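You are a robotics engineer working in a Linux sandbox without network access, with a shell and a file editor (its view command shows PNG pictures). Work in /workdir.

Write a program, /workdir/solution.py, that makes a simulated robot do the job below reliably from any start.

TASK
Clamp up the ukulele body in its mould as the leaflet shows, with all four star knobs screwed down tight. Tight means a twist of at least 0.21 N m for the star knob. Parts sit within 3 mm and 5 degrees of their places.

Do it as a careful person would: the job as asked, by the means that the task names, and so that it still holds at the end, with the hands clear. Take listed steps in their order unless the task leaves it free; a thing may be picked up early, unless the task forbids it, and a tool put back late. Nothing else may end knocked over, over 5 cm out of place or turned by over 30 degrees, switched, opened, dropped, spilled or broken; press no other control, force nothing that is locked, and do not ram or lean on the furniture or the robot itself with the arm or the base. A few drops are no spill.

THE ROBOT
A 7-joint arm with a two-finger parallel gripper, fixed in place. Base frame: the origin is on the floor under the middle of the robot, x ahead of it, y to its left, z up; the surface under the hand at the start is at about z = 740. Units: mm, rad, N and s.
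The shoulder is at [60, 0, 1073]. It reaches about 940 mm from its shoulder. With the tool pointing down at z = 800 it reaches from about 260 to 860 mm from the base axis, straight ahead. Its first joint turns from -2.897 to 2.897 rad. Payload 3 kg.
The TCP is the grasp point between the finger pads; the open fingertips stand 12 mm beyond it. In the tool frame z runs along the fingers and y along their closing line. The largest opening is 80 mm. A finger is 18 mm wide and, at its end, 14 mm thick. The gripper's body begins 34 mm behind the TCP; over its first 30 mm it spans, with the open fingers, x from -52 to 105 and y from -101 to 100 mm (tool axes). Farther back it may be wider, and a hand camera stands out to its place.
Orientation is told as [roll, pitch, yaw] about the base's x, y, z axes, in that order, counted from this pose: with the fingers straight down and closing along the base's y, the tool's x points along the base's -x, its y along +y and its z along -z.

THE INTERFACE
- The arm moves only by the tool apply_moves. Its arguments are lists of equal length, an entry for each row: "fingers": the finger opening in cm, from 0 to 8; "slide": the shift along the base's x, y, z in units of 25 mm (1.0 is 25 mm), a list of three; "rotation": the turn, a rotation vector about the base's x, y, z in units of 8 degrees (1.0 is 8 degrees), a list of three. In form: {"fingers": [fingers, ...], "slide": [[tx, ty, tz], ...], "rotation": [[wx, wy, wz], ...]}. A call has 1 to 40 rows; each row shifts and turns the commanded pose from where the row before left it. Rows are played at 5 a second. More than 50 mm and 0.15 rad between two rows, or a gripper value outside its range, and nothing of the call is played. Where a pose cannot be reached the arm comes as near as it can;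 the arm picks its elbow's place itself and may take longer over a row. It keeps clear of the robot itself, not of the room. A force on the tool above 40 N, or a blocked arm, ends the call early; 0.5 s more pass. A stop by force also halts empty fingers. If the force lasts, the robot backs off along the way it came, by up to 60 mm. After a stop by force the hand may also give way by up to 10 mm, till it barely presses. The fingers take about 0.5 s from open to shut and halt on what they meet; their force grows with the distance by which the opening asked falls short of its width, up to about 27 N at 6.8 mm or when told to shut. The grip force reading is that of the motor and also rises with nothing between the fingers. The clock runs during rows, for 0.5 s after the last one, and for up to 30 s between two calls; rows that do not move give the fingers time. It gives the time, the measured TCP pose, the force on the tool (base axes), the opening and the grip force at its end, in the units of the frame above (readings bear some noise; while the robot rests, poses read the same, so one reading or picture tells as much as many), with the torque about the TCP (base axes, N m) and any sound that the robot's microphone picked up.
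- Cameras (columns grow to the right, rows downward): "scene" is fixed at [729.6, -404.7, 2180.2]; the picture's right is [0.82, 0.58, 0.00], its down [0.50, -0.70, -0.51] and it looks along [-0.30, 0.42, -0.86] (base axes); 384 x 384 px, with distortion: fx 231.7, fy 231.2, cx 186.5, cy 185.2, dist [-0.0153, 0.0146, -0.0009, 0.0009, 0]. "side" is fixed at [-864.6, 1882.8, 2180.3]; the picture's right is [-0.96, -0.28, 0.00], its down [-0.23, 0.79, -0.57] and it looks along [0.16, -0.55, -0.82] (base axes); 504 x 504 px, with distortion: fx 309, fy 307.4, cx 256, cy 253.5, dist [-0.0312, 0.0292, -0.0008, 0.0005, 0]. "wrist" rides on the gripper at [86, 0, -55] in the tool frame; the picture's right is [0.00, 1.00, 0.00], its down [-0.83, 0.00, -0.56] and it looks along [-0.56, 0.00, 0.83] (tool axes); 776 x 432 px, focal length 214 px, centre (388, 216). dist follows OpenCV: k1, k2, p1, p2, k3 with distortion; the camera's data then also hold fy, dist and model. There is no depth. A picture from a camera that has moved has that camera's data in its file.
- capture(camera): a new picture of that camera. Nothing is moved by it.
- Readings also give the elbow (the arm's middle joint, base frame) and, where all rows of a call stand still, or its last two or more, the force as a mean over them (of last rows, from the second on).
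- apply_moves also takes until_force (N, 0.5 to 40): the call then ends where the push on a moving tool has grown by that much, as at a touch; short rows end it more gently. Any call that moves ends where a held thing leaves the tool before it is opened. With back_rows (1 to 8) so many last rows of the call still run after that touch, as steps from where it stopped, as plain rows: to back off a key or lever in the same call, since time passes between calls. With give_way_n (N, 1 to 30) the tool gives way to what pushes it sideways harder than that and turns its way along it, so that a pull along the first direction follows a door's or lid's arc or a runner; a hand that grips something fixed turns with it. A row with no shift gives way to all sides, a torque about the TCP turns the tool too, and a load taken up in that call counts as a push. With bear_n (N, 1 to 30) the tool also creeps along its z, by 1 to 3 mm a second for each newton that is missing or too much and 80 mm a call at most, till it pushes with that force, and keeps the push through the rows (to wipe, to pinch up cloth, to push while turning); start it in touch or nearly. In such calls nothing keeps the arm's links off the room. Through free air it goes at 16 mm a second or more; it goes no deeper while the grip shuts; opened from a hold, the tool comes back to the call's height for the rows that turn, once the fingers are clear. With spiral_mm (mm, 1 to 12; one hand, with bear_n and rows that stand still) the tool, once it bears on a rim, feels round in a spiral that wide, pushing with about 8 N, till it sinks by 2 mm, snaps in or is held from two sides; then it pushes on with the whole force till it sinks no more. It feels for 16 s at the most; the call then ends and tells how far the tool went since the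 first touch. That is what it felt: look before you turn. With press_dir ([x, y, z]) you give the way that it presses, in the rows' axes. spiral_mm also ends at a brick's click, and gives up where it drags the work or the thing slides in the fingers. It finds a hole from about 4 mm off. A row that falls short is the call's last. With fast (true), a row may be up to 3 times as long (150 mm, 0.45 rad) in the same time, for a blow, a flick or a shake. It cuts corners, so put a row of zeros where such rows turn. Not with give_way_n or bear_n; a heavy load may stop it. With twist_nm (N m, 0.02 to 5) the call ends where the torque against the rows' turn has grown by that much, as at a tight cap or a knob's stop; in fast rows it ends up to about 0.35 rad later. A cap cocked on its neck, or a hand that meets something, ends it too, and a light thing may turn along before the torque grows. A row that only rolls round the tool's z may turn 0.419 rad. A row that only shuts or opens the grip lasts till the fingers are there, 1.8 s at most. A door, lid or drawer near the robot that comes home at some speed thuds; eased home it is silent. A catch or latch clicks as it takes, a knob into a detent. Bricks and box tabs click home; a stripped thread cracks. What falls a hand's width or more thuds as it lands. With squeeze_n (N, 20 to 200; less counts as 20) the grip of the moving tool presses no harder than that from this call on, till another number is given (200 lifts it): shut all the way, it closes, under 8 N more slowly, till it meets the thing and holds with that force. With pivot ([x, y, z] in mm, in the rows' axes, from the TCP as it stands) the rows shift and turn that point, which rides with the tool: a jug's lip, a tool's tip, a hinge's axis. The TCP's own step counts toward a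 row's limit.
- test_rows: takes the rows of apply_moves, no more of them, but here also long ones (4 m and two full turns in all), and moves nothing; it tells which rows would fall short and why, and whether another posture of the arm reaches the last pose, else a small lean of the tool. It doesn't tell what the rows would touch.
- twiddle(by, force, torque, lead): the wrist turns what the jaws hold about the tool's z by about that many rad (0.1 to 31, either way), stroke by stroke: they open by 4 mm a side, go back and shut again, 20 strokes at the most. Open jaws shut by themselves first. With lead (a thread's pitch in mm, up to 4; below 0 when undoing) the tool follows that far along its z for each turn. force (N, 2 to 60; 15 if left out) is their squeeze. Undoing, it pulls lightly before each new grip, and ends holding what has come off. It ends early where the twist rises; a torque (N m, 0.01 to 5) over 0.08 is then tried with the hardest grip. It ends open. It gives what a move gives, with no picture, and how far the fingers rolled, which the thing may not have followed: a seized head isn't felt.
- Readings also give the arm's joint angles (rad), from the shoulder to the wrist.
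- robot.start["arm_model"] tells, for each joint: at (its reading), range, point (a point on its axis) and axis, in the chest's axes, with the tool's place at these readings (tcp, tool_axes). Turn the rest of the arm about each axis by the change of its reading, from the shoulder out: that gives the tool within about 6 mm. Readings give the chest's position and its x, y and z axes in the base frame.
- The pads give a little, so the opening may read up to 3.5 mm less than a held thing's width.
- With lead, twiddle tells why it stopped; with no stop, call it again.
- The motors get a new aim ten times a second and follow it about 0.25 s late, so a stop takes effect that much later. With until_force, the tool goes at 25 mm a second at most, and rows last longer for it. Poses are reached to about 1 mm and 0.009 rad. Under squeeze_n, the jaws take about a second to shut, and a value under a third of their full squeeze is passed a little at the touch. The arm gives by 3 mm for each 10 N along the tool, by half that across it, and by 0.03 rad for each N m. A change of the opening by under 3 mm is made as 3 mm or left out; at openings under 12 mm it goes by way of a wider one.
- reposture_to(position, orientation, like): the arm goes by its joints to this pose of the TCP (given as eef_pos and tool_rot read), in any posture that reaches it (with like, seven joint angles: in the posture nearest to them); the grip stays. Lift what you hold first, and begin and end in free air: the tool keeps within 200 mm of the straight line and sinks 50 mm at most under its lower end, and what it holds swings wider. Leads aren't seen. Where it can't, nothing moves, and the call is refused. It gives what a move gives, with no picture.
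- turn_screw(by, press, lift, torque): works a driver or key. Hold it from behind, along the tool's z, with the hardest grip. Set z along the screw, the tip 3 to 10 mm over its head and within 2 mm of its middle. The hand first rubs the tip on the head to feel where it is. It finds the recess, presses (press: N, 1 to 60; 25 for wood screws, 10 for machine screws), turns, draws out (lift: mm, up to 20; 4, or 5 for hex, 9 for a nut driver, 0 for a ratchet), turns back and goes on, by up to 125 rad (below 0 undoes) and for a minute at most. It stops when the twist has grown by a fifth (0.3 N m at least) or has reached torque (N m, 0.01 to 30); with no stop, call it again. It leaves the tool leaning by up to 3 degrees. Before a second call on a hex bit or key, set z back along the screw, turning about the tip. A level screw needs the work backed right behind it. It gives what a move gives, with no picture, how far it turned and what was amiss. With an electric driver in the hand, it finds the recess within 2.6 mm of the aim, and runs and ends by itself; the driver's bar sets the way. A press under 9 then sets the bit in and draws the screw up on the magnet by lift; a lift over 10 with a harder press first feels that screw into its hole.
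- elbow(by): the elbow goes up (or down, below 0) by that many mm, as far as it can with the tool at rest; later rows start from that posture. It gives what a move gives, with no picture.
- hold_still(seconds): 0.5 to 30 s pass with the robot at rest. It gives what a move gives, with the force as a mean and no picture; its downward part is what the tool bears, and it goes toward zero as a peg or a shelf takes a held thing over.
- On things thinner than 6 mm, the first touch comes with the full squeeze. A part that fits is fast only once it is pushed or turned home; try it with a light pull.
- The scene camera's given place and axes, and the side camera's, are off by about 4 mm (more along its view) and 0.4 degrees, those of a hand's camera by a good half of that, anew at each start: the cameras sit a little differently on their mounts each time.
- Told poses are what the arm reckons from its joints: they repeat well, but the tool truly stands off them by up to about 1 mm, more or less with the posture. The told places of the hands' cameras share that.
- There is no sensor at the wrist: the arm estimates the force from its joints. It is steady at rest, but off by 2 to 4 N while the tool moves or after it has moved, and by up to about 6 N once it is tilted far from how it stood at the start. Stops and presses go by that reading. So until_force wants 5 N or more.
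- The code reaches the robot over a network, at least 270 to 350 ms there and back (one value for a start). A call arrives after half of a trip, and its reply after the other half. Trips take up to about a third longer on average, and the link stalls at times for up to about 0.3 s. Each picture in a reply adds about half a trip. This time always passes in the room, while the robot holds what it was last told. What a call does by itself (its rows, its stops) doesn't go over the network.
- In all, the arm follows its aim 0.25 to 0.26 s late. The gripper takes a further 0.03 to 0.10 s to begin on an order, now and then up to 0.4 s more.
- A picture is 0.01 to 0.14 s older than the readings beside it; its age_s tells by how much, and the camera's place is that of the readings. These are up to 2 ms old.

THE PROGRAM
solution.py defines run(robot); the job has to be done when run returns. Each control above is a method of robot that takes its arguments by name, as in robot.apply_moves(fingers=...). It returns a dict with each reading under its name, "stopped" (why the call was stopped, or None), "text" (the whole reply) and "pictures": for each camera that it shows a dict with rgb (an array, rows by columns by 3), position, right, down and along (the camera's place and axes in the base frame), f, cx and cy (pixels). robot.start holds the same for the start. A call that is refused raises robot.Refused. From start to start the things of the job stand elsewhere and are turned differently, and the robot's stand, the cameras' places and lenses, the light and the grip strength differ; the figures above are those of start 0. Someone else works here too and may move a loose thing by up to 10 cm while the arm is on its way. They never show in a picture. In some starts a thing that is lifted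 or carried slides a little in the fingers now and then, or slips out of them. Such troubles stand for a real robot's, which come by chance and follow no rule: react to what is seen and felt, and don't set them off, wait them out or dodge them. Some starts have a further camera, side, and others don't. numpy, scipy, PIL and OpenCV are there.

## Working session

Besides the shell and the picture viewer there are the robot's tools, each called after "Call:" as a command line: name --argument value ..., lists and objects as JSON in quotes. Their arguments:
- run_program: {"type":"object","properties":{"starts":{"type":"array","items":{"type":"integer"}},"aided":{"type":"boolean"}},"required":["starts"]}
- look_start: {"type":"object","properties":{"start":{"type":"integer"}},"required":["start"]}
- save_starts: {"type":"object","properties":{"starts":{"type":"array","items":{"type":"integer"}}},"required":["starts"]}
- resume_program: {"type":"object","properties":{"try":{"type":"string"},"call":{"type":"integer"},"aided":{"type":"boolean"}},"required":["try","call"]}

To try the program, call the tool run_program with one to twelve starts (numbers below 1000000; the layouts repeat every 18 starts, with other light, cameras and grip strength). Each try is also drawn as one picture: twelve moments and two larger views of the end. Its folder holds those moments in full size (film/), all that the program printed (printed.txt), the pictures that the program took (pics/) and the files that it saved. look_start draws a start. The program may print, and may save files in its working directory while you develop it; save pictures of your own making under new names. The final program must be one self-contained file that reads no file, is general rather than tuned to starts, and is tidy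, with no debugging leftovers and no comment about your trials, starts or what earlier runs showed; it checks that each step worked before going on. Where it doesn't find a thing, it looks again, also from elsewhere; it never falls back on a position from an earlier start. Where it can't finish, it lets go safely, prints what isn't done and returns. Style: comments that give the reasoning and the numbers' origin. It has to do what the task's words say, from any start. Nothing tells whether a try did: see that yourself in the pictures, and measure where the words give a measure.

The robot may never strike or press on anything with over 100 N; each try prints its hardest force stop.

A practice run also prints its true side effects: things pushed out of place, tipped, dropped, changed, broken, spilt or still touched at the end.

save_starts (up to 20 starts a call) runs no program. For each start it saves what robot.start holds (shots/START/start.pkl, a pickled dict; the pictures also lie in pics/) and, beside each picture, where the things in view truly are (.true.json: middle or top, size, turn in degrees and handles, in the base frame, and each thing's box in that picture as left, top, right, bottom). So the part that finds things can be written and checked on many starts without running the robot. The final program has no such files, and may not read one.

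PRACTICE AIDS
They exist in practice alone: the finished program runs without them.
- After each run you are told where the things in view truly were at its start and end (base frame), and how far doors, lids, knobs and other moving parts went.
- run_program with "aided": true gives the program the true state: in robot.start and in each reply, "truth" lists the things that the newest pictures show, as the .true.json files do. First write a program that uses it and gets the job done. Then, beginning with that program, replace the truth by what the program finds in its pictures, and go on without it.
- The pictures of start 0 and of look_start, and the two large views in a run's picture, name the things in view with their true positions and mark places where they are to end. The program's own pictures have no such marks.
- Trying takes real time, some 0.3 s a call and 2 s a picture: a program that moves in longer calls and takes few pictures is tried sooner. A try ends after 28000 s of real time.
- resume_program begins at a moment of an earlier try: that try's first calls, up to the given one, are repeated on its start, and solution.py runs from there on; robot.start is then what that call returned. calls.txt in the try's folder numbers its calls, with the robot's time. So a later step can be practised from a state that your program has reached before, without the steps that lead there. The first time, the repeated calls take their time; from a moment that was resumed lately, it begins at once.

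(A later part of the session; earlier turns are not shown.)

```bash
cd /workdir; cat dev/e_arm.py
```

```text
# ----------------------------------------------------------------------------
# The arm: what it reaches, what it would touch, and how it is moved
# ----------------------------------------------------------------------------
class Trouble(Exception):
    """A step didn't go as meant."""


class Dropped(Trouble):
    """The part has left the fingers."""


class Missing(Trouble):
    """A part is nowhere to be seen, or can't be taken where it is; trying again won't help."""


class Chain:
    """The arm's joints, from robot.start["arm_model"]."""

    def __init__(self, start):
        model = start["arm_model"]
        chest = pose(start["chest position"], np.array(start["chest axes"]).T)
        self.rest, self.range = np.array(model["at"]), np.array(model["range"])
        self.point = carry(chest, model["point"])
        self.axis = unit(model["axis"]) @ chest[:3, :3].T
        self.tool = chest @ pose(model["tcp"], squared(np.array(model["tool_axes"]).T))
        self.cross = np.array([np.cross(np.eye(3), a) for a in self.axis])
        self.shoulder, elbow, wrist = self.point[[0, 3, 5]]
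        self.span = np.linalg.norm(elbow - self.shoulder) + np.linalg.norm(wrist - elbow)
        self.wrist = carry(inv(self.tool), wrist)

    def slack(self, tools):
        """How far the arm is from full stretch at these poses. The wrist stands off the tool's axis,
        on whichever side the shoulder is."""
        x, y, z = np.einsum("...ij,...i->j...", tools[..., :3, :3], self.shoulder - tools[..., :3, 3])
        return self.span - np.hypot(z - self.wrist[2], np.hypot(x, y) - np.hypot(*self.wrist[:2]))

    def forward(self, q):
        """The tool's pose, and each joint's point and axis."""
        turn = (q - self.rest)[:, None, None]
        steps = np.eye(3) + np.sin(turn) * self.cross + (1 - np.cos(turn)) * (self.cross @ self.cross)
        R, p = np.eye(3), np.zeros(3)
        points, axes = np.empty((7, 3)), np.empty((7, 3))
        for k in range(7):
            points[k], axes[k] = R @ self.point[k] + p, R @ self.axis[k]
            R = R @ steps[k]
            p = points[k] - R @ self.point[k]
        return pose(p, R) @ self.tool, points, axes

    def solve(self, T, q, lift=0.0):
        """Joint angles near q that reach T, or None. `lift` draws the elbow up on the way. A joint at
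        its stop is left out, which near the base swings the elbow aside, as the robot does too.
        The last joint's stops are left to the caller."""
        low, high = np.r_[self.range[:6, 0] + 0.02, -np.inf], np.r_[self.range[:6, 1] - 0.02, np.inf]
        for _ in range(50):
            tool, points, axes = self.forward(q)
            error = gap(tool, T) * np.repeat([1, 200], 3)      # a rad counts as 200 mm
            if np.linalg.norm(error) < 0.5:
                return q
            J, free = np.vstack([np.cross(axes, tool[:3, 3] - points).T, 200 * axes.T]), np.ones(7)
            for _ in range(2):
                inverse = (J * free).T @ np.linalg.inv((J * free) @ J.T + 50 * np.eye(6))
                step = inverse @ error - lift * free.min() * q[2] * (np.eye(7) - inverse @ J)[2]
                free = free * ~((q <= low) & (step < 0) | (q >= high) & (step > 0))
                if free.all():
                    break
            q = np.clip(q + step / max(1, np.abs(step).max() / 0.4), low, high)

    def roll_left(self, q):
        """How far the last joint is from its nearer stop."""
        return min(q[6] - self.range[6, 0], self.range[6, 1] - q[6])

    def posture(self, T):
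        """The elbow-up posture for T, or None. Where the elbow has to swing aside it may go either
        way, so both must do; and the last joint keeps some play for an elbow that strays."""
        if self.slack(T) < 0:
            return None
        bearing = np.arctan2(T[1, 3], T[0, 3] - self.shoulder[0])
        for swing in (0.3, -0.3):
            q = np.array([bearing - swing, 0.4, swing, 1.8, 0, 0.94, 0])
            q[6] = rotvec(self.forward(q)[0][:3, :3].T @ T[:3, :3])[2]
            q = self.solve(T, q, lift=0.5)
            if q is None:
                return None
            q[6] = self.range[6].mean() + wrap(q[6] - self.range[6].mean())
            if self.roll_left(q) < 0.25:
                return None
            if q[3] < self.range[3, 1] - 0.1:
                break
        return q

    def balls(self, q):
        """Wrist and forearm as balls (x, y, z, radius); the forearm bulges along the wrist's axis."""
        _, points, axes = self.forward(q)
        back = unit(points[3] - points[5])
        return np.array([np.r_[points[5] + along * back + aside * axes[5], radius] for along, aside, radius in
                         ((0, 0, 60), (0, 65, 55), (0, -65, 55), (80, 50, 55), (80, -50, 55), (170, 0, 75), (270, 0, 70))])


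def hand_boxes(opening):
    """The hand as rounded boxes (x0, x1, y0, y1, z0, z1, radius) in the tool's frame."""
    half = opening / 2
    finger = [(9, 14, -6, 12), (10, 22, -17, -6), (10.5, 28, -34, -17)]      # half width, thickness, z0, z1
    return np.array([(-x, x, half, half + y, z0, z1, 0) for x, y, z0, z1 in finger]
                    + [(-x, x, -half - y, -half, z0, z1, 0) for x, y, z0, z1 in finger]
                    + [(-19, 19, -96, 96, -58, -39, 5), (-26, 26, -97, 97, -100, -62, 7),      # body
                       (-52, 0, -20, 20, -85, -45, 0), (21, 89, 0, 0, -63, -63, 17),           # its lug, the camera
                       (-30, 30, -40, 40, -130, -130, 35), (0, 0, 0, 0, -215, -150, 52)])      # flange, last joint


class Space:
    """What stands around, for telling how near the robot comes to it."""
    ROOMY = 20.0      # larger clearances aren't told apart

    def __init__(self, mould, things):
        self.to_mould = inv(mould)
        self.cloud = np.vstack([np.zeros((0, 3))] + [carry(t.T, t.skin) for t in things]).astype(np.float32)

    def level(self, points):
        """The height of the workboard or the bench under each point."""
        x, y, _ = carry(self.to_mould, points).T
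        return np.where((x > BOARD_X[0]) & (x < BOARD_X[1]) & (np.abs(y) < BOARD_Y), BOARD, BENCH)

    def ground(self, points):
        """The bench beyond the work isn't surveyed, so it is taken to be piled with things: low ones
        at the two ends, tall ones along the wall."""
        x, y, _ = carry(self.to_mould, points).T
        return self.level(points) + np.max([70 * (y < -550), 20 * (y > 610), 80 * (x > 440), 220 * (x > 540)], 0)

    def sunk(self, thing, T):
        """How deep a thing at T would stick in the bench, or the other things in its first prism."""
        points, prism = carry(T, thing.skin), thing.shape[0]
        local = carry(inv(T), self.cloud)
        local = local[np.all((local > prism.low) & (local < prism.high), 1)]
        local = local[prism.covers(local[:, :2])]
        depth = np.minimum(local - prism.low, prism.high - local).min(1)
        # A point just over the workboard's edge may belong to a thing that leans on it.
        under = np.min([self.level(points + step) for step in 2.5 * np.vstack([np.eye(3)[:2], -np.eye(3)[:2]])], 0)
        return max(np.max(under - points[:, 2]), 2 * depth.max(initial=0))

    def over_ground(self, poses, boxes):
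        """How far the boxes stay above the ground, for each of these poses."""
        corners = np.where(CORNERS[:, None], boxes[:, 0:6:2], boxes[:, 1:6:2]).reshape(-1, 3)
        points = (corners @ poses[:, :3, :3].transpose(0, 2, 1) + poses[:, None, :3, 3]).reshape(-1, 3)
        return np.min((points[:, 2] - self.ground(points)).reshape(len(poses), -1) - np.tile(boxes[:, 6], 8), 1)

    def boxes_clear(self, T, boxes):
        low, high, radius = boxes[:, 0:6:2], boxes[:, 1:6:2], boxes[:, 6]
        clear = self.over_ground(T[None], boxes)[0]
        if clear < 0:
            return clear
        local = (self.cloud - T[:3, 3].astype(np.float32)) @ T[:3, :3].astype(np.float32)
        reach = radius[:, None] + self.ROOMY
        for axis, (a, b) in enumerate(zip((low - reach).min(0), (high + reach).max(0))):
            local = local[(local[:, axis] > a) & (local[:, axis] < b)]
        out = np.maximum(np.maximum(low - local[:, None], local[:, None] - high), 0)
        return min(clear, np.min(np.sqrt(np.einsum("ijk,ijk->ij", out, out)) - radius, initial=self.ROOMY))

    def balls_clear(self, balls):
        under = balls[:, 2] - balls[:, 3]
        high = self.cloud[self.cloud[:, 2] > under.min() - self.ROOMY]
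        away = cdist(high, balls[:, :3]) - balls[:, 3]
        return min(np.min(under - self.ground(balls[:, :3])), np.min(away, initial=self.ROOMY))

    def hand_clear(self, tool, opening):
        return self.boxes_clear(tool, hand_boxes(opening))

    def thing_clear(self, thing, T):
        return self.boxes_clear(T, np.r_[np.c_[thing.low, thing.high].ravel(), 0][None])


def between(A, B, pace=35.0, spin=0.0):
    """Poses from A (left out) to B, a row apart. The turn about the vertical is made apart from
    the rest, so that a `spin` of a whole turn can send it the other way round."""
    turn = B[:3, :3] @ A[:3, :3].T
    yaw = np.arctan2(turn[1, 0] - turn[0, 1], turn[0, 0] + turn[1, 1])
    lean, way = rotvec(rot(-Z * yaw) @ turn), B[:3, 3] - A[:3, 3]
    yaw -= spin * np.sign(yaw)
    rows = int(max(np.linalg.norm(way), 250 * (abs(yaw) + np.linalg.norm(lean))) / pace) + 1
    return [pose(A[:3, 3] + t * way, rot(Z * yaw * t) @ rot(lean * t) @ A[:3, :3])
            for t in np.arange(1, rows + 1) / rows]


class Arm:
    def __init__(self, robot):
        self.robot, self.chain = robot, Chain(robot.start)
        self.note(robot.start)
        self.aim, self.fingers = self.tool, 80.0      # what the robot was last told
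        picture = robot.start["pictures"]["wrist"]
        self.mount = Mount(picture, self.tool)
        self.first_view = View(picture, self.tool, self.opening, self.mount)

    def note(self, reply):
        self.tool = pose(reply["eef_pos"], Rotation.from_euler("xyz", reply["tool_rot"]).as_matrix() @ DOWN)
        self.joints, self.force = np.array(reply["joint angles"]), np.array(reply["force"])
        self.opening, self.reply = reply["opening"], reply

    def rest(self):
        """Waits for the arm to settle: the wrist still turns a little after a move's reply."""
        self.note(self.robot.hold_still(seconds=0.5))

    def look(self):
        self.rest()
        return View(self.robot.capture(camera="wrist")["pictures"]["wrist"], self.tool, self.opening, self.mount)

    def play(self, poses, **options):
        """Goes through the poses, a row each. Returns why the robot stopped short, if it did."""
        for first in range(0, len(poses), 40):
            rows = poses[first:first + 40]
            steps = np.array([gap(A, B) for A, B in zip([self.aim] + rows, rows)])
            self.note(self.robot.apply_moves(fingers=[self.fingers / 10] * len(rows), slide=(steps[:, :3] / 25).tolist(),
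                                             rotation=(steps[:, 3:] / deg(8)).tolist(), **options))
            self.aim = rows[-1]
            if self.reply["stopped"]:
                self.aim = self.tool
                if "left the tool" in self.reply["stopped"]:
                    raise Dropped("a part slipped from the fingers")
                return self.reply["stopped"]

    def glide(self, poses):
        """Moves through free air."""
        stopped = self.play(poses + poses[-1:] * 2)
        off, turned = apart(self.aim, self.tool)
        # A landing has a lasting error of up to 1.5 mm and a chance one of 0.3 mm. Later steps
        # are counted from where the arm truly got, less some of the chance.
        self.aim = nudged(self.aim, gap(self.aim, self.tool) * (1 if off > 0.8 or turned > 0.006 else 0.6))
        if stopped or off > 6 or turned > 0.05:
            raise Trouble(stopped or "the arm didn't get where it was sent")

    def line(self, goal, pace=20.0):
        self.glide(between(self.aim, goal, pace))

    def creep(self, goal, pace=3.0):
        """Moves till it touches something: 8 N is twice the error of the force reading."""
        return self.play(between(self.aim, goal, pace), until_force=8)

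    def set_fingers(self, opening):
        self.fingers = opening
        self.play([self.aim])

    def clearances(self, poses, q, space, opening, load=None):
        """The clearance at each pose, ending with a negative one at the first that can't be reached."""
        for T in poses:
            q = self.chain.solve(T, q)
            if q is None or self.chain.roll_left(q) < 0.03:
                yield -100.0
                return
            yield min(space.hand_clear(T, opening), space.balls_clear(self.chain.balls(q)),
                      space.thing_clear(load, T @ load.held) if load else space.ROOMY)

    def route(self, goal, space, load=None):
        """Rows to the goal: straight up, across and straight down, as low as is clear by 12 mm."""
        start, opening = self.aim, max(self.opening, self.fingers)
        end = self.chain.posture(goal)
        if end is None:
            return None
        at_start, at_goal = (next(self.clearances([T], q, space, opening, load))
                             for T, q in ((start, self.joints), (goal, end)))
        top = max(start[2, 3], goal[2, 3])
        ways = list(itertools.product((6, 0.5), (0, 25, 55, 90, 140, 210), (0, 130), (0, 2 * np.pi)))
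        if load:      # a bow may take it past the bench's edge, so it is the last resort
            ways.sort(key=lambda way: way[2])
        for least, rise, inwards, spin in ways:
            A, B = (raised(T, top + rise - T[2, 3]) for T in (start, goal))
            up, across, down = between(start, A), between(A, B, spin=spin), between(B, goal)
            if inwards:      # bow the way in towards the robot, around the leaflet
                bow = inwards * np.sin(np.pi * np.arange(1, len(across) + 1) / len(across))
                across = [shifted(T, -by * unit(T[:3, 3] * [1, 1, 0])) for T, by in zip(across, bow)]
                across = [T for a, b in zip([A] + across, across) for T in between(a, b)]
            needed = ([min(least, at_start - 1)] * len(up) + [12] * (len(across) - 1)
                      + [min(least, at_goal - 1)] * (len(down) + 1))
            rows = up + across + down
            if all(c >= n for c, n in zip(self.clearances(rows, self.joints, space, opening, load), needed)):
                return rows

    def travel(self, goal, space, load=None):
        """Goes to the goal by a clear route. Tells whether there was one."""
        self.unwind(space, load)
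        rows = self.route(goal, space, load)
        if rows:
            self.glide(rows)
            self.unwind(space, load)
        return bool(rows)

    def unwind(self, space, load):
        """Near the base the robot swings its elbow aside and leaves it there. Left so, the shoulder
        winds up from move to move, and the last joint is no longer where the plans expect it."""
        best = self.chain.posture(self.aim)
        if best is None or abs(self.joints[2]) < abs(best[2]) + 0.4:
            return
        if self.joints[1] > 0.4:      # the upper arm leans out, so the elbow can rise with the tool at rest
            self.note(self.robot.elbow(by=300))
            self.aim = self.tool
            if abs(self.joints[2]) < abs(best[2]) + 0.4:
                return
        way = [self.chain.forward(q)[0] for q in np.linspace(self.joints, best, 12)]
        say('  unwind', self.joints, best, max(apart(T, self.aim)[0] for T in way))  #DBG
        if min(self.clearances(way, self.joints, space, self.fingers, load)) > 10:
            self.note(self.robot.reposture_to(position=self.aim[:3, 3].tolist(), like=best.tolist(),
                                              orientation=Rotation.from_matrix(self.aim[:3, :3] @ DOWN).as_euler("xyz").tolist()))
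            say('  unwound', self.joints, gap(self.aim, self.tool) * DEG)  #DBG
            self.aim = self.tool
```

```bash
cd /workdir; cat dev/d_vision.py dev/f_find.py
```

```text
# ----------------------------------------------------------------------------
# Seeing: shapes are fitted to the edges in the hand camera's pictures
# ----------------------------------------------------------------------------
def lookup(image, pixels):
    """The image's values at any array of pixels; zero outside it."""
    listed = np.reshape(pixels, (-1, 2))
    # remap takes maps of limited size, so the points are folded into rows.
    folded = np.zeros((len(listed) // 1024 + 1, 1024, 2), np.float32)
    folded.reshape(-1, 2)[:len(listed)] = listed
    values = cv2.remap(np.ascontiguousarray(image), folded, None, cv2.INTER_LINEAR)
    return values.reshape((-1,) + image.shape[2:])[:len(listed)].reshape(np.shape(pixels)[:-1] + image.shape[2:])


class Mount:
    """The camera's pose on the tool. It starts as told and is then calibrated."""

    def __init__(self, picture, tool):
        self.T = inv(tool) @ pose(picture["position"], squared(np.c_[picture["right"], picture["down"], picture["along"]]))


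class View:
    """A picture of the hand's camera, placed by the tool's reading: the camera's own told place
    is off by a further millimetre or two in the room's frame."""

    def __init__(self, picture, tool, opening, mount):
        self.rgb = np.asarray(picture["rgb"])
        image = self.rgb.astype(np.float32)
        # Brightness and grain differ between cameras: scale to one mean, smooth lightly.
        self.image = cv2.GaussianBlur(image * (110.0 / image.mean()), (0, 0), 0.6)
        self.f, self.centre = picture["f"], np.array([picture["cx"], picture["cy"]])
        self.tool, self.opening, self.mount = tool, opening, mount

    @property
    def camera(self):
        return self.tool @ self.mount.T

    @property
    def eye(self):
        return self.camera[:3, 3]

    def project(self, points):
        c = carry(inv(self.camera), points)
        return self.centre + self.f * c[..., :2] / np.maximum(c[..., 2:], 1.0)

    def rays(self, pixels):
        xy = (np.asarray(pixels, float) - self.centre) / self.f
        return unit(np.concatenate([xy, np.ones_like(xy[..., :1])], -1)) @ self.camera[:3, :3].T

    def inside(self, pixels, margin=4):
        size = np.array(self.rgb.shape[1::-1])
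        return np.all((pixels > margin) & (pixels < size - 1 - margin), -1)

    def hand(self):
        return [(hand_shadow(self.opening), self.tool @ HAND_SHADOW_FRAME)]

    def clear_of(self, bodies):
        """A mask of the pixels that show none of these bodies."""
        rows, columns = self.rgb.shape[:2]
        pixels = np.stack(np.meshgrid(np.arange(2, columns, 4), np.arange(2, rows, 4)), -1)
        hidden = hidden_by(bodies, self.eye + 1000 * self.rays(pixels.reshape(-1, 2)), self.eye)
        mask = (~hidden).reshape(pixels.shape[:2]).astype(np.uint8)
        return cv2.erode(cv2.resize(mask, (columns, rows), interpolation=cv2.INTER_NEAREST),
                         np.ones((7, 7)), borderValue=0)

    def clear_of_hand(self):
        return self.clear_of(self.hand())


class Edges:
    """The visible edge points of a body in a view, with their normals in the picture."""

    def __init__(self, view, prisms, T, others=(), spacing=3.0, in_frame=True):
        eye = carry(inv(T), view.eye)
        parts = [prism.edges(eye, spacing) for prism in prisms]
        rows = np.vstack(parts)
        owner = np.repeat(np.arange(len(parts)), [len(p) for p in parts])
        if in_frame:      # else the picture's border and the hand are left to the caller
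            keep = view.inside(view.project(carry(T, rows[:, :3])))
            rows, owner = rows[keep], owner[keep]
        # Sight is tested from just outside the edge, so that its own faces don't hide it.
        probe = rows[:, :3] + 0.15 * rows[:, 6:9] + 0.5 * unit(eye - rows[:, :3])
        bodies = [(prisms, T)] + list(others) + (view.hand() if in_frame else [])
        keep = ~hidden_by(bodies, carry(T, probe), view.eye)
        rows, owner = rows[keep], owner[keep]
        points = carry(T, rows[:, :3])
        pixels = view.project(points)
        along = view.project(points + rows[:, 3:6] @ T[:3, :3].T) - pixels
        # An edge seen end on has no direction in the picture.
        keep = np.linalg.norm(along, axis=1) > 0.25 * view.f / np.linalg.norm(points - view.eye, axis=1)
        self.view, self.owner, self.rows = view, owner[keep], rows[keep]
        self.local, self.contour = rows[keep, :3], rows[keep, 9] > 0
        self.pixels, self.along = pixels[keep], unit(along[keep])
        normal = self.along[:, ::-1] * [1, -1]
        out = view.project(points[keep] + 0.3 * rows[keep, 6:9] @ T[:3, :3].T) - self.pixels
        self.normal = normal * np.where(np.sum(normal * out, 1) < 0, -1, 1)[:, None]

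    def search(self, reach):
        """Finds the colour step nearest to each point, within `reach` pixels of it."""
        s = np.arange(-reach - 1, reach + 1.01, 0.5)
        line = self.pixels[:, None] + s[:, None] * self.normal[:, None]
        profile = sum(lookup(self.view.image, line + k * self.along[:, None]) for k in (-1.5, 0, 1.5)) / 3
        step = np.linalg.norm(profile[:, 2:] - profile[:, :-2], axis=2)
        left, mid, right = step[:, :-2], step[:, 1:-1], step[:, 2:]
        s = s[2:-2]
        # Beyond some 25 grey levels a stronger step is no likelier to be the right one.
        score = np.tanh(mid / 25) * np.exp(-0.5 * (s / (0.7 * reach)) ** 2) * (mid >= left) * (mid > right)
        k = score.argmax(1)
        i = np.arange(len(k))
        bend = np.minimum(left[i, k] - 2 * mid[i, k] + right[i, k], -1e-6)
        self.offset = s[k] + np.clip(0.25 * (left[i, k] - right[i, k]) / bend, -0.5, 0.5)
        self.strength = np.clip((mid[i, k] - 3) / 12, 0, 1) * (score[i, k] > 0)
        self.found = self.pixels + self.offset[:, None] * self.normal
        return self

    def misfit(self, T):
        """Pixels from each point, with the body at T, to its step; and how that changes
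        per mm that the point moves in the room."""
        camera = self.view.camera
        points = carry(T, self.local)
        c = carry(inv(camera), points)
        xy = c[:, :2] / c[:, 2:]
        error = np.sum((self.found - self.view.centre - self.view.f * xy) * self.normal, 1)
        slope = np.c_[self.normal, -np.sum(self.normal * xy, 1)] * self.view.f / c[:, 2:]
        return error, slope @ camera[:3, :3].T, points

    def weights(self, error, reach):
        return self.strength * np.clip(1 - (error / (0.6 + 0.8 * reach)) ** 2, 0, 1) ** 2

    def agreeing(self):
        return (np.abs(self.offset) < 1.0) & (self.strength > 0.15)


def fit(views, prisms, T, spread, others=(), reaches=(5, 3, 2, 1.5), spacing=2.5, axes=np.eye(3)):
    """Moves a body from T till its edges lie on the pictures' colour steps. `spread` is how far
    it may stray: three shifts along the columns of `axes` and three turns about its middle.
    Returns the pose and the share of its visible edges that the pictures bear out."""
    middle = pose(prisms[0].middle)
    first, basis = T @ middle, np.kron(np.eye(2), axes)
    stiffness = basis @ np.diag(1 / np.maximum(spread, 1e-5) ** 2) @ basis.T
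    for reach in reaches:
        seen = [Edges(view, prisms, T, others, spacing).search(reach) for view in views]
        for _ in range(2):
            centred = T @ middle
            H, g = stiffness.copy(), stiffness @ gap(centred, first)
            for edges in seen:
                error, slope, points = edges.misfit(T)
                J = np.c_[slope, np.cross(points - centred[:3, 3], slope)]
                weight = edges.weights(error, reach)
                H += J.T @ (J * weight[:, None])
                g += J.T @ (weight * error)
            T = nudged(centred, np.linalg.solve(H, g)) @ inv(middle)
    return T, borne_out(views, prisms, T, others, spacing)


def borne_out(views, prisms, T, others=(), spacing=2.5):
    agreeing, total = 0, 5      # a handful of points proves nothing
    for view in views:
        edges = Edges(view, prisms, T, others, spacing).search(2)
        weight = np.where(edges.contour, 1.0, 0.5)
        agreeing, total = agreeing + weight @ edges.agreeing(), total + weight.sum()
    return agreeing / total


def calibrate(views, prisms, T, reaches=(10, 7, 5, 3, 2, 1.5, 1.5)):
    """Fits the camera's mount together with the place of a level body of known height. The views
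    must be turned against each other, or a shift of the one can't be told from one of the other."""
    mount, T = views[0].mount, flat(T[0, 3], T[1, 3], 0, yaw_of(T))
    damping = 1 / np.r_[30, 30, 1e-5, 1e-5, 1e-5, 0.1, [5] * 3, [0.01] * 3] ** 2
    for reach in reaches:
        H, g = np.diag(damping), 0
        for view in views:
            edges = Edges(view, prisms, T, spacing=4.0).search(reach)
            error, slope, points = edges.misfit(T)
            R = view.camera[:3, :3]
            J = np.c_[slope, np.cross(points - T[:3, 3], slope), -slope @ R, -np.cross(points - view.eye, slope) @ R]
            weight = edges.weights(error, reach)
            H += J.T @ (J * weight[:, None])
            g += J.T @ (weight * error)
        step = np.linalg.solve(H, g)
        T, mount.T = nudged(T, step[:6]), mount.T @ pose(step[6:9], rot(step[9:]))
    return T


class Grain:
    """How clearly and in which direction edges run in a view, with the angle doubled so that dark
    to light counts like light to dark. The edges of known bodies are rubbed out."""

    def __init__(self, view, known):
        gx, gy = (cv2.Sobel(view.image, -1, *d) / 4 for d in ((1, 0), (0, 1)))
        field = np.dstack([np.sum(gx * gx - gy * gy, 2), np.sum(2 * gx * gy, 2)])
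        field /= np.linalg.norm(field, axis=2, keepdims=True) + 14 ** 2      # half strength at 14 grey levels
        self.view, self.shown = view, view.clear_of_hand.astype(np.float32)
        unexplained = view.clear_of_hand.copy()
        for k, (prisms, T) in enumerate(known):
            for pixel in Edges(view, prisms, T, known[:k] + known[k + 1:], 2.0).pixels:
                cv2.circle(unexplained, tuple(np.round(pixel).astype(int).tolist()), 2, 0, -1)
        self.field, self.blurs = field * unexplained[..., None], {}

    def blurred(self, sigma):
        sigma = 1.4 ** round(np.log(max(sigma, 0.7)) / np.log(1.4))
        if sigma not in self.blurs:
            field = cv2.GaussianBlur(self.field, (0, 0), sigma) * float(np.hypot(1, sigma / 1.5))
            field /= np.maximum(np.linalg.norm(field, axis=2, keepdims=True), 1)
            self.blurs[sigma] = np.dstack([field, self.shown])
        return self.blurs[sigma]

    def match(self, prisms, T, shifts, cell):
        """For a body at T and each small shift of it: how well its edges follow the grain, summed,
        and how many of them are in sight."""
        view = self.view
        edges = Edges(view, prisms, T, spacing=1.5 * cell, in_frame=False)
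        points = (carry(inv(view.camera) @ T, edges.local) + (shifts @ view.camera[:3, :3])[:, None]).astype(np.float32)
        pixels = points[..., :2] * (view.f / np.maximum(points[..., 2:], 1)) + view.centre.astype(np.float32)
        depth = np.linalg.norm(carry(T, prisms[0].middle) - view.eye)
        found = lookup(self.blurred(0.45 * cell * view.f / depth), pixels)
        nx, ny = edges.normal.T
        weight = np.where(edges.contour, 1.0, 0.5)      # inner edges show only in some lights
        return (found[..., 0] @ (weight * (nx * nx - ny * ny)) + found[..., 1] @ (weight * 2 * nx * ny),
                found[..., 2] @ weight, weight.sum())


def sweep(grains, prisms, stances, spots, cell, most):
    """Tries a body in each stance (its pose over a spot) on each spot. Returns the best poses,
    none of them within three cells of a better one of the same slant."""
    found = []
    if not len(spots):
        return []
    _, tile = np.unique(np.floor((spots - spots.min(0))[:, :2] / (30 * cell)), axis=0, return_inverse=True)
    for k in range(tile.max() + 1):      # within a tile the same edges are in sight
        some = spots[tile.ravel() == k]
        centre = some.mean(0)
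        near = [g for g in grains if g.view.inside(g.view.project(some + stances[0][:3, :3] @ prisms[0].middle
                                                                  + stances[0][:3, 3])).any()]
        for stance in stances if near else ():
            sums = [g.match(prisms, shifted(stance, centre), some - centre, cell) for g in near]
            total, shown = (sum(s[i] for s in sums) for i in (0, 1))
            score = total / (shown + 0.3 * max(s[2] for s in sums) + 1)
            for _ in range(2):
                best = score.argmax()
                found.append((score[best], shifted(stance, some[best])))
                score[np.linalg.norm(some - some[best], axis=1) < 6 * cell] = 0
    kept = []
    for score, T in sorted(found, key=lambda f: -f[0]):
        if all(np.linalg.norm(T[:3, 3] - K[:3, 3]) > 3 * cell or T[2, :3] @ K[2, :3] < 0.95 for K in kept):
            kept.append(T)
            if len(kept) == most:
                break
    return kept


# ----------------------------------------------------------------------------
# Finding things whose place isn't known
# ----------------------------------------------------------------------------
def find_leaflet(views, mould, others):
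    """Tries places behind the workboard for the one where the card's front is paler (bluer) just
    within its border than just outside it. Returns the fitted pose, or None."""
    up = unit([139, 0, 262])
    flank = np.linspace(10, 200, 8)[:, None] * up
    border = np.vstack([np.linspace(-200, 200, 16)[:, None] * Y, flank + 210 * Y, flank - 210 * Y]) + 2.5 * Z
    inwards = np.repeat([up, -Y, Y], [16, 8, 8], 0)
    spots = np.array([(x, y, BENCH) for x in range(190, 440, 6) for y in range(-220, 260, 8)])
    masks = [view.clear_of(view.hand() + others) for view in views]
    best, found = 0.25, None
    for yaw in deg(np.arange(-30, 31, 2)):
        total, count = 0, 0
        for view, mask in zip(views, masks):
            inner, outer = (view.project(carry(mould, spots[:, None] + (border + by * inwards) @ rot(Z * yaw).T))
                            for by in (5, -7))
            seen = lookup(mask, inner) * lookup(mask, outer)
            step = lookup(view.image[..., 2], inner) - lookup(view.image[..., 2], outer)
            total, count = total + np.sum(np.tanh(step / 60) * seen, 1), count + seen.sum(1)
        score = total / (count + 15)
        if score.max() > best:
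            best, found = score.max(), mould @ flat(*spots[score.argmax()], yaw) @ LEAFLET_FRAME
    if found is not None:
        return fit(views, LEAFLET, found, [10, 10, 0.3, 0, 0, 0.05], others, spacing=8)[0]


def find_mould(view):
    """The mould's likeliest pose in one picture, and how well the picture bears it out."""
    spots = np.mgrid[-100:900:12, -800:800:12, 0:1].reshape(3, -1).T.astype(float)
    stances = [flat(0, 0, 0, yaw) for yaw in deg(np.arange(0, 360, 6))]
    guesses = sweep([Grain(view, [])], MOULD[:1], stances, spots, 12, 12)
    # The two ends look alike from afar, so each guess is tried the other way round too.
    return max((fit([view], MOULD, T @ twin, [20, 20, 5, 0, 0, 0.1], reaches=(10, 8, 5, 3, 2), spacing=5)
                for T in guesses for twin in turns(2)), key=lambda found: found[1], default=(None, 0))


def all_ups(count=60):
    """Directions spread evenly over the sphere, some 26 degrees apart."""
    z, angle = np.linspace(-1, 1, count), 2.4 * np.arange(count)
    return np.c_[np.sqrt(1 - z * z) * np.cos(angle), np.sqrt(1 - z * z) * np.sin(angle), z]


class Finder:
    """Looks for parts in a set of views, among the things that are known."""

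    def __init__(self, views, known, space):
        self.views, self.space = views, space
        self.others = [(thing.screen, thing.T) for thing in known]
        self.grains = [Grain(view, [(thing.shape, thing.T) for thing in known]) for view in views]

    def spots(self, centres, radius, cell):
        """Places on the bench, a cell apart, within a radius of the centres."""
        xy = np.array(centres)[:, :2]
        (x0, y0), (x1, y1) = xy.min(0) - radius, xy.max(0) + radius + 1
        spots = np.mgrid[x0:x1:cell, y0:y1:cell, 0:1].reshape(3, -1).T
        spots = spots[cdist(spots[:, :2], xy).min(1) <= radius]
        return spots + self.space.level(spots)[:, None] * Z

    def places(self, part, centres, radius, most):
        """The likeliest places of a part, by a coarse sweep. Even a part that leans is met roughly."""
        cell = np.clip(part.radius / 8, 4, 6.5)
        spots = self.spots(centres, radius, cell)
        # Behind the leaflet its own pictures would be mistaken for parts.
        in_sight = sum(~hidden_by(self.others, spots + 15 * Z, view.eye) for view in self.views)
        spots, places = spots[2 * in_sight >= len(self.views)], []
        for T in sweep(self.grains, part.shape, part.stances(part.ups, 1.7 * cell / part.radius), spots, cell, 8 * most):
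            if all(np.linalg.norm(part.centre(T) - place) > 20 for place in places):
                places.append(part.centre(T))
        return places[:most]

    def poses(self, part, place, leaning):
        """(rating, pose) of a part near a place: lying flat, or leaning any way and perhaps on top of something."""
        cell = np.clip(part.radius / 20, 2.5, 5) * (1.4 if leaning else 1)
        spots, step = self.spots([place], 5 * cell, cell), 1.7 * cell / part.radius
        if leaning:
            spots, stances = np.vstack([spots, spots + cell * Z]), part.stances(all_ups(), max(step, deg(15)))
        else:
            stances = part.stances(part.ups, step)
        return [self.rate(part, T) for T in sweep(self.grains, part.shape, stances, spots, cell, 8 if leaning else 4)]

    def rate(self, part, T):
        """Fits a guess. What is sunk into the bench or stuck in another thing is an illusion."""
        T, share = fit(self.views, part.shape, T, [4, 4, 4, 0.15, 0.15, 0.15], self.others,
                       (5, 3, 2, 1.5) if part.radius < 45 else (8, 5, 3, 2, 1.5), max(1.5, part.radius / 25))
        return share - 0.05 * max(0, self.space.sunk(part, T) - 2), T
```

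```bash
cd /workdir; cat dev/f_plan.py dev/g_cell.py
```

```text
# ----------------------------------------------------------------------------
# Planning how a part gets to its seat
# ----------------------------------------------------------------------------
def backed(tool, by):
    return shifted(tool, -by * tool[:3, 2])


class Move:
    """Takes a part, seen as lying at `start`, with a grip and brings it to `end`."""

    def __init__(self, cost, grip, start, end):
        self.cost, self.grip, self.start, self.end = cost, grip, start, end


class Planner:
    """A part that lies badly is first set down in one of the `staged` poses and taken anew: leaning the
    hand one way to take it and the other way to set it down turns it over by up to a right angle."""
    HOVER = 50.0      # the hand closes in on a part from this far
    DROP = 2.5        # where the hand can't get lower, a part may be let go this far above a free spot

    def __init__(self, chain, space, part, seat, staged):
        self.chain, self.space, self.part, self.seat, self.staged = chain, space, part, seat, staged
        self.known = {}

    def slant_cost(self, tools):
        """Beyond 57 degrees, or 40 about its own x, the hand's body would be on the bench."""
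        down, rolled = -tools[..., 2, 2], np.abs(tools[..., 2, 1])
        fine = (down > 0.54) & (rolled < 0.65) & (self.chain.slack(tools) > 2)
        return np.where(fine, 2 * (1 - down) + 2 * rolled, np.inf)

    def room_cost(self, tool, opening):
        """Grows as the hand nears things and the elbow straightens; infinite where it won't do."""
        clear = self.space.hand_clear(tool, opening)
        q = self.chain.posture(tool) if clear > 0.8 else None
        if q is None or self.chain.posture(backed(tool, self.HOVER)) is None:
            return np.inf
        clear = min([clear, self.space.balls_clear(self.chain.balls(q)) - 5]
                    + [self.space.hand_clear(backed(tool, by), opening) for by in (12, 28, self.HOVER)])
        return 3 / clear + 0.3 / max(q[3] - 0.3, 0.1) + 0.1 / self.chain.roll_left(q) if clear > 0.8 else np.inf

    def easiest(self, poses, costs, tool, opening):
        """The cheapest of the first three poses of the part at which the hand can be with this grip."""
        found = []
        if costs.min() < np.inf:      # the bench alone rules out most poses, and is quickly tested
            costs = np.where(self.space.over_ground(poses @ tool, hand_boxes(opening)) > 0.8, costs, np.inf)
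        for k in np.argsort(costs):
            if np.isinf(costs[k]) or len(found) == 3:
                break
            cost = costs[k] + self.room_cost(poses[k] @ tool, opening)
            found += [(cost, poses[k])] if cost < np.inf else []
        return min(found, key=lambda f: f[0], default=(np.inf, None))

    def resting(self, tool, opening):
        """Where to put the part down with the tool at this pose in its frame, or None."""
        ends = np.vstack([S @ self.part.twins for S in self.staged])
        for drop in (self.DROP, 3 * self.DROP, 8 * self.DROP):
            poses = pose(drop * Z) @ ends
            end = self.easiest(poses, self.slant_cost(poses @ tool) + 3 * (np.abs(ends[:, 2, 2]) < 0.9), tool, opening)[1]
            if end is not None:
                return raised(end, -drop)

    def arrivals(self, stops):
        """The grips and the end poses for the first move of a way with that many stops, the least cost
        of each pair of them, and a store for the best end of each grip."""
        if stops not in self.known:
            grips, ends = self.part.grips, [(self.seat, 0.0)]
            if stops:
                onward = [(S, self.way(S, stops - 1, 2)) for S in self.staged]
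                grips, ends = self.part.holds, [(raised(S, self.DROP), move.cost) for S, move in onward if move]
            later = np.repeat([cost for _, cost in ends], len(self.part.twins))
            ends = np.reshape([S @ self.part.twins for S, _ in ends], (-1, 4, 4))
            self.known[stops] = grips, ends, np.array([self.slant_cost(ends @ grip.T) + later for grip in grips]), {}
        return self.known[stops]

    def way(self, T, stops, enough=10):
        """The first move of a way from T to the seat with that many stops, or None."""
        grips, ends, leaving, best = self.arrivals(stops)
        starts, found = T @ self.part.twins, []
        taking = self.slant_cost(starts @ np.array([grip.T for grip in grips])[:, None])
        least = [grip.cost for grip in grips] + taking.min(1) + leaving.min(1, initial=np.inf)
        for k in np.argsort(least)[:np.sum(least < np.inf)]:
            if k not in best:
                best[k] = self.easiest(ends, leaving[k], grips[k].T, grips[k].after)
            more, end = best[k]
            if end is not None:
                cost, start = self.easiest(starts, taking[k], grips[k].T, grips[k].before)
                if start is not None:
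                    found.append(Move(grips[k].cost + cost + more, grips[k], start, raised(end, -self.DROP * (stops > 0))))
            if len(found) == enough:
                break
        return min(found, key=lambda move: move.cost, default=None)

    def takeable(self, T):
        """Whether any proper grip gets at the part."""
        starts = T @ self.part.twins
        return any(self.easiest(starts, self.slant_cost(starts @ grip.T), grip.T, grip.before)[1] is not None
                   for grip in self.part.holds)

    def leaning(self, point):
        """The hand at a point, leaning out from the robot as it must far out or next to the leaflet."""
        bearing = np.arctan2(point[1], point[0] - self.chain.shoulder[0])
        leans = [rot(Z * bearing) @ rot(deg([aside, -out, 0])) for out in (0, 8, 15, 22, 30, 38, 46)
                 for aside in (0, -12, 12, -24, 24, -36, 36)]
        return np.array([pose(point, lean @ rot(Z * deg(spin)) @ DOWN) for lean in leans for spin in range(0, 360, 10)])

    def askew_grip(self, T, cloud, tool):
        """What comes between the pads with the hand at `tool`, as a grip; None if too little does."""
        part, local = self.part, inv(T) @ tool
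        # The pads have to meet two faces that the jaws can span, within the angle at which they hold by friction.
        skew = np.arccos(min(1, np.max(np.abs(local[:3, 1]) * (part.high - part.low < 60))))
        if skew > deg(40):
            return None
        x, y, z = carry(inv(tool), cloud).T
        passed, under = (np.abs(x) < 11) & (z < 14), (np.abs(x) < 8) & (np.abs(z - 3) < 8)
        if not under.any() or z[passed].min() < -25 or np.ptp(y[passed]) > 68:
            return None
        cells = len(np.unique(np.round(x[under] / 3) + 10 * np.round(z[under] / 3)))      # 36 fill a pad
        at = local[:3, 3] + local[:3, 1] * (y[passed].min() + y[passed].max()) / 2
        cost = 40 / cells + 4 * skew + np.linalg.norm(at - part.middle) / 20
        return Grip(at, local[:3, 1], np.ptp(y[passed]), local[:3, 2], cost, True) if cells > 7 else None

    def anyhow(self, T):
        """A move that fetches a part which no proper grip gets at, or None."""
        part, options = self.part, []
        cloud = carry(T, np.vstack([prism.skin(2.5) for prism in part.shape]))
        along = np.arange(-36, 37, 12)
        along = along[np.abs(along) < part.radius - 12, None] * np.eye(3)[np.argmax(part.high - part.low)]
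        for point, back in itertools.product(carry(T, part.middle + along), (0, 6, 12, 20)):
            tools = self.leaning(point)
            tools[:, :3, 3] -= back * tools[:, :3, 2]
            tools[:, 2, 3] += np.maximum(0, 2 - self.space.over_ground(tools, hand_boxes(40)))
            grips = [self.askew_grip(T, cloud, tool) for tool in tools[self.slant_cost(tools) < np.inf]]
            options += [(grip.cost + self.slant_cost(T @ grip.T), grip) for grip in grips if grip]
        found = []
        for cost, grip in sorted(options, key=lambda option: option[0]):
            cost += self.room_cost(T @ grip.T, grip.before) if cost < np.inf else 0
            end = self.resting(grip.T, grip.after) if cost < np.inf else None
            found += [Move(cost, grip, T, end)] if end is not None else []
            if len(found) == 25:
                break
        return min(found, key=lambda move: move.cost, default=None)


# ----------------------------------------------------------------------------
# The workplace: where things are, and looking at them
# ----------------------------------------------------------------------------
def missing_kinds(parts):
    """One part of each shape that has no known place, with the number of them."""
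    missing = [part for part in parts if part.T is None]
    return [(part, sum(other.shape is part.shape for other in missing))
            for part in {id(part.shape): part for part in missing}.values()]


class Workplace:
    SURE = 0.72      # a true pose has over 0.8 of its edges borne out, a false one seldom over 0.7

    def __init__(self, robot):
        self.arm = Arm(robot)
        self.mould = Thing("mould", MOULD)
        # As a screen it is a little lower, so that it doesn't hide the foot of what stands on it.
        self.board = Thing("workboard", WORKBOARD + RESTS, screen=[box(*BOARD_X, -BOARD_Y, BOARD_Y, BENCH, BOARD - 2)])
        self.leaflet = Thing("leaflet", LEAFLET)
        self.parts = kit()
        self.load = None      # the part in the hand

    def things(self, without=()):
        return [t for t in [self.mould, self.board, self.leaflet] + self.parts
                if t.T is not None and t is not self.load and t not in without]

    def space(self, *without):
        return Space(self.mould.T, self.things(without))

    def screens(self, view, thing):
        """The bodies that may hide a thing in a view."""
        bodies = [(t.screen, t.T) for t in self.things([thing])]
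        if self.load not in (None, thing):
            bodies.append((self.load.shape, view.tool @ self.load.held))
        return bodies

    def lose(self, part, T):
        """Forgets a part's pose; it was at T last."""
        part.last_seen = np.r_[part.centre(T)[:2], BOARD]
        self.load = part.T = None

    def travel(self, goal):
        if not self.arm.travel(goal, self.space(), self.load):
            raise Trouble("no clear way for the arm")

    def look_at(self, spot, distance, turn=0.0, pitch=0.3):
        """A picture of a spot, with the camera facing `turn` away from the arm's own direction or
        as near to that as the arm can; None if it can't. At a pitch of 0.6 the camera looks straight down."""
        outwards = np.arctan2(spot[1], spot[0] - self.arm.chain.shoulder[0])
        space = self.space()
        for further, less, aside in itertools.product((1, 1.4, 2), (0, 0.3, 0.6), (0, -0.5, 0.5, -1)):
            R = rot(Z * (outwards + turn + aside * np.copysign(1, turn))) @ rot(Y * (pitch - less)) @ DOWN
            camera = pose(R=R) @ self.arm.mount.T
            goal = pose(spot - camera[:3, 3] - further * distance * camera[:3, 2], R)
            # The hand stays above any part that may stand there unseen.
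            if goal[2, 3] > BOARD + 85 and space.hand_clear(goal, 80) > 12 and self.arm.travel(goal, space, self.load):
                return self.arm.look()

    def spot_mould(self):
        """Finds the mould roughly: in the first picture, else from high up on an arc over the bench."""
        arm, view = self.arm, self.arm.first_view
        for bearing in (0, 0.7, -0.7, 1.4, -1.4, None):
            T, share = find_mould(view)
            if share > self.SURE:
                return T
            if bearing is not None:
                arm.line(raised(arm.aim, max(0, 1130 - arm.aim[2, 3])))
                arm.line(flat(0, 0, 1130, bearing) @ pose((470, 0, 0), rot(Y * 0.25) @ DOWN), 35)
                view = arm.look()
        raise Trouble("the mould isn't to be seen")

    def survey(self):
        """Finds the mould and the leaflet, and calibrates the camera on the mould."""
        self.mould.T = self.board.T = self.spot_mould()
        # Till the leaflet is seen, it is taken to stand right behind the workboard.
        self.leaflet.T = self.mould.T @ flat(BOARD_X[1], 0, BENCH) @ LEAFLET_FRAME
        views = []
        for x, y, z, yaw, pitch in ((70, 0, 1010, 0, 0), (20, 0, 930, 0, 0.45), (0, 0, 930, 1.57, 0), (0, 0, 930, 2.8, 0),
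                                    (0, 0, 930, -1.4, 0), (0, 0, 930, 0, -0.15)):
            goal = self.mould.T @ pose((x, y, z), rot(Z * yaw) @ rot(Y * pitch) @ DOWN)
            if self.arm.chain.posture(goal) is not None:
                self.travel(goal)
                views.append(self.arm.look())
        self.mould.T = self.board.T = M = calibrate(views, MOULD, self.mould.T)
        say('mould', M[:3, 3], np.degrees(yaw_of(M)), borne_out(views, MOULD, M))  #DBG
        if borne_out(views, MOULD, M) < self.SURE:
            raise Trouble("the mould doesn't look as it should")
        # Parts with a rest are expected on it; each is looked at before it is taken.
        for part in self.parts:
            part.T = None if part.home is None else M @ part.home
        found = find_leaflet([views[0], views[-1]], M, [(BAR, M @ place) for place in BAR_HOMES])
        self.leaflet.T = self.leaflet.T if found is None else found

    def take_stock(self):
        """Finds the loose parts. They are laid out in the leaflet's order, the blocks and the spreader
        near the braces and the knobs near the washers, so that is where the search begins."""
        knobs = [part for part in self.parts if part.shape is KNOB]
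        others = [part for part in self.parts if part.home is None and part not in knobs]
        for parts, centres in ((others, [(220, -210), (220, -350)]), (knobs, [(-80, 410), (140, 420)])):
            self.search(parts, [carry(self.mould.T, (x, y, BOARD)) for x, y in centres], 150)
        # A part that is still missing may be hidden by another; it is hunted again when its turn comes.
        self.hunt([part for part in self.parts if part.T is None])

    def hunt(self, parts, near=None):
        """Looks for parts around a spot, then ever farther from it over all the bench that is in reach."""
        spots = carry(self.mould.T, [(x, y, BOARD) for x in (-60, 100, 260) for y in range(-480, 481, 160)])
        if near is not None:
            spots = [near, near] + sorted(spots, key=lambda spot: np.linalg.norm(spot - near))
        for k, spot in enumerate(spots):
            if all(part.T is not None for part in parts):
                return
            self.search(parts, [spot], 125, twist=0.6 * (k % 2))

    def finder(self, centres, distance, looks):
        self.arm.fingers = 80
        views = [self.look_at(centre, distance, turn, pitch) for centre in centres for turn, pitch in looks]
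        return Finder([view for view in views if view], self.things(), self.space())

    def search(self, parts, centres, radius, twist=0.0):
        """Gives a place to those of the parts that are seen within a radius of the centres."""
        looks = ((twist, 0.3), (twist + 0.9, 0.2), (twist - 0.9, 0.2)) if len(centres) == 1 else ((0.5, 0.3), (-0.5, 0.1))
        far = self.finder(centres, 210, looks)
        if not far.views:
            return
        self.assign(parts, [(*guess, part) for part, count in missing_kinds(parts)
                            for place in far.places(part, centres, radius, count + 2)
                            for guess in far.poses(part, place, False)], 0.8)
        # What is left unexplained is looked at from close by.
        tried = []
        while missing_kinds(parts) and len(tried) < len(parts) + 1:
            far = Finder(far.views, self.things(), self.space())
            places = [place for part, _ in missing_kinds(parts) for place in far.places(part, centres, radius, len(tried) + 1)
                      if all(np.linalg.norm(place - other) > 20 for other in tried)]
            if not places:
                return
            tried.append(places[0])
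            say('closer look', carry(inv(self.mould.T), places[0]))  #DBG
            near = self.finder(places[:1], 150, ((twist + 0.7, 0.45), (twist - 0.7, 0.15)))
            for leaning in (False, True) if near.views else ():
                if self.assign(parts, [(*guess, part) for part, _ in missing_kinds(parts)
                                       for guess in near.poses(part, places[0], leaning)], self.SURE if leaning else 0.82):
                    break

    def assign(self, parts, guesses, least):
        """Takes the guesses (rating, pose, a part of that kind) best first. Tells if any was taken."""
        say('guesses', [(g[2].name[:4], round(float(g[0]), 2)) for g in sorted(guesses, key=lambda guess: -guess[0])[:8]])  #DBG
        taken = False
        for rating, T, kind in sorted(guesses, key=lambda guess: -guess[0]):
            part = next((part for part in parts if part.shape is kind.shape and part.T is None), None)
            if part and rating > least and self.vacant(part, T):
                part.T, taken = self.settled(part, T), True
                say('found', part.name, rating, self.tell(part))  #DBG
        return taken

    def vacant(self, part, T):
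        centres = [other.centre() for other in self.parts if other.T is not None and other.radius < 60]
        return self.space(part).sunk(part, T) < 5 and all(np.linalg.norm(part.centre(T) - c) > 12 for c in centres)

    def settled(self, part, T):
        """Pictures tell height and slant least well: a part that nearly lies flat does so exactly."""
        ups = np.array([twin[:3, :3] @ up for twin in part.twins for up in part.ups]) @ T[:3, :3].T
        up = ups[ups[:, 2].argmax()]
        level = nudged(T, np.r_[0, 0, 0, np.cross(up, Z)])
        points = carry(level, part.skin)
        above = np.min(points[:, 2] - self.space().level(points))
        return raised(level, -above) if up[2] > np.cos(deg(4.5)) and abs(above) < 3 else T

    def free_spot(self, part):
        """A place on the workboard with room all round, easy to reach: where the sides stood, if it is clear."""
        spots = carry(self.mould.T, [(x, y, BOARD) for x in range(-80, 81, 20) for y in range(-350, -219, 20)])
        cloud = self.space(part).cloud
        room = cdist(spots[:, :2], cloud[cloud[:, 2] > BOARD + 2, :2]).min(1)
        reach = np.linalg.norm((spots - self.arm.chain.shoulder)[:, :2], axis=1)
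        return spots[np.argmax(np.minimum(room, 120) - 0.2 * np.abs(reach - 500))]

    def tell(self, part):  #DBG
        T = inv(self.mould.T) @ part.T  #DBG
        return f"at {part.centre(T).round(1)} up {T[2, :3].round(2)} x {T[:3, 0].round(2)}"  #DBG
```

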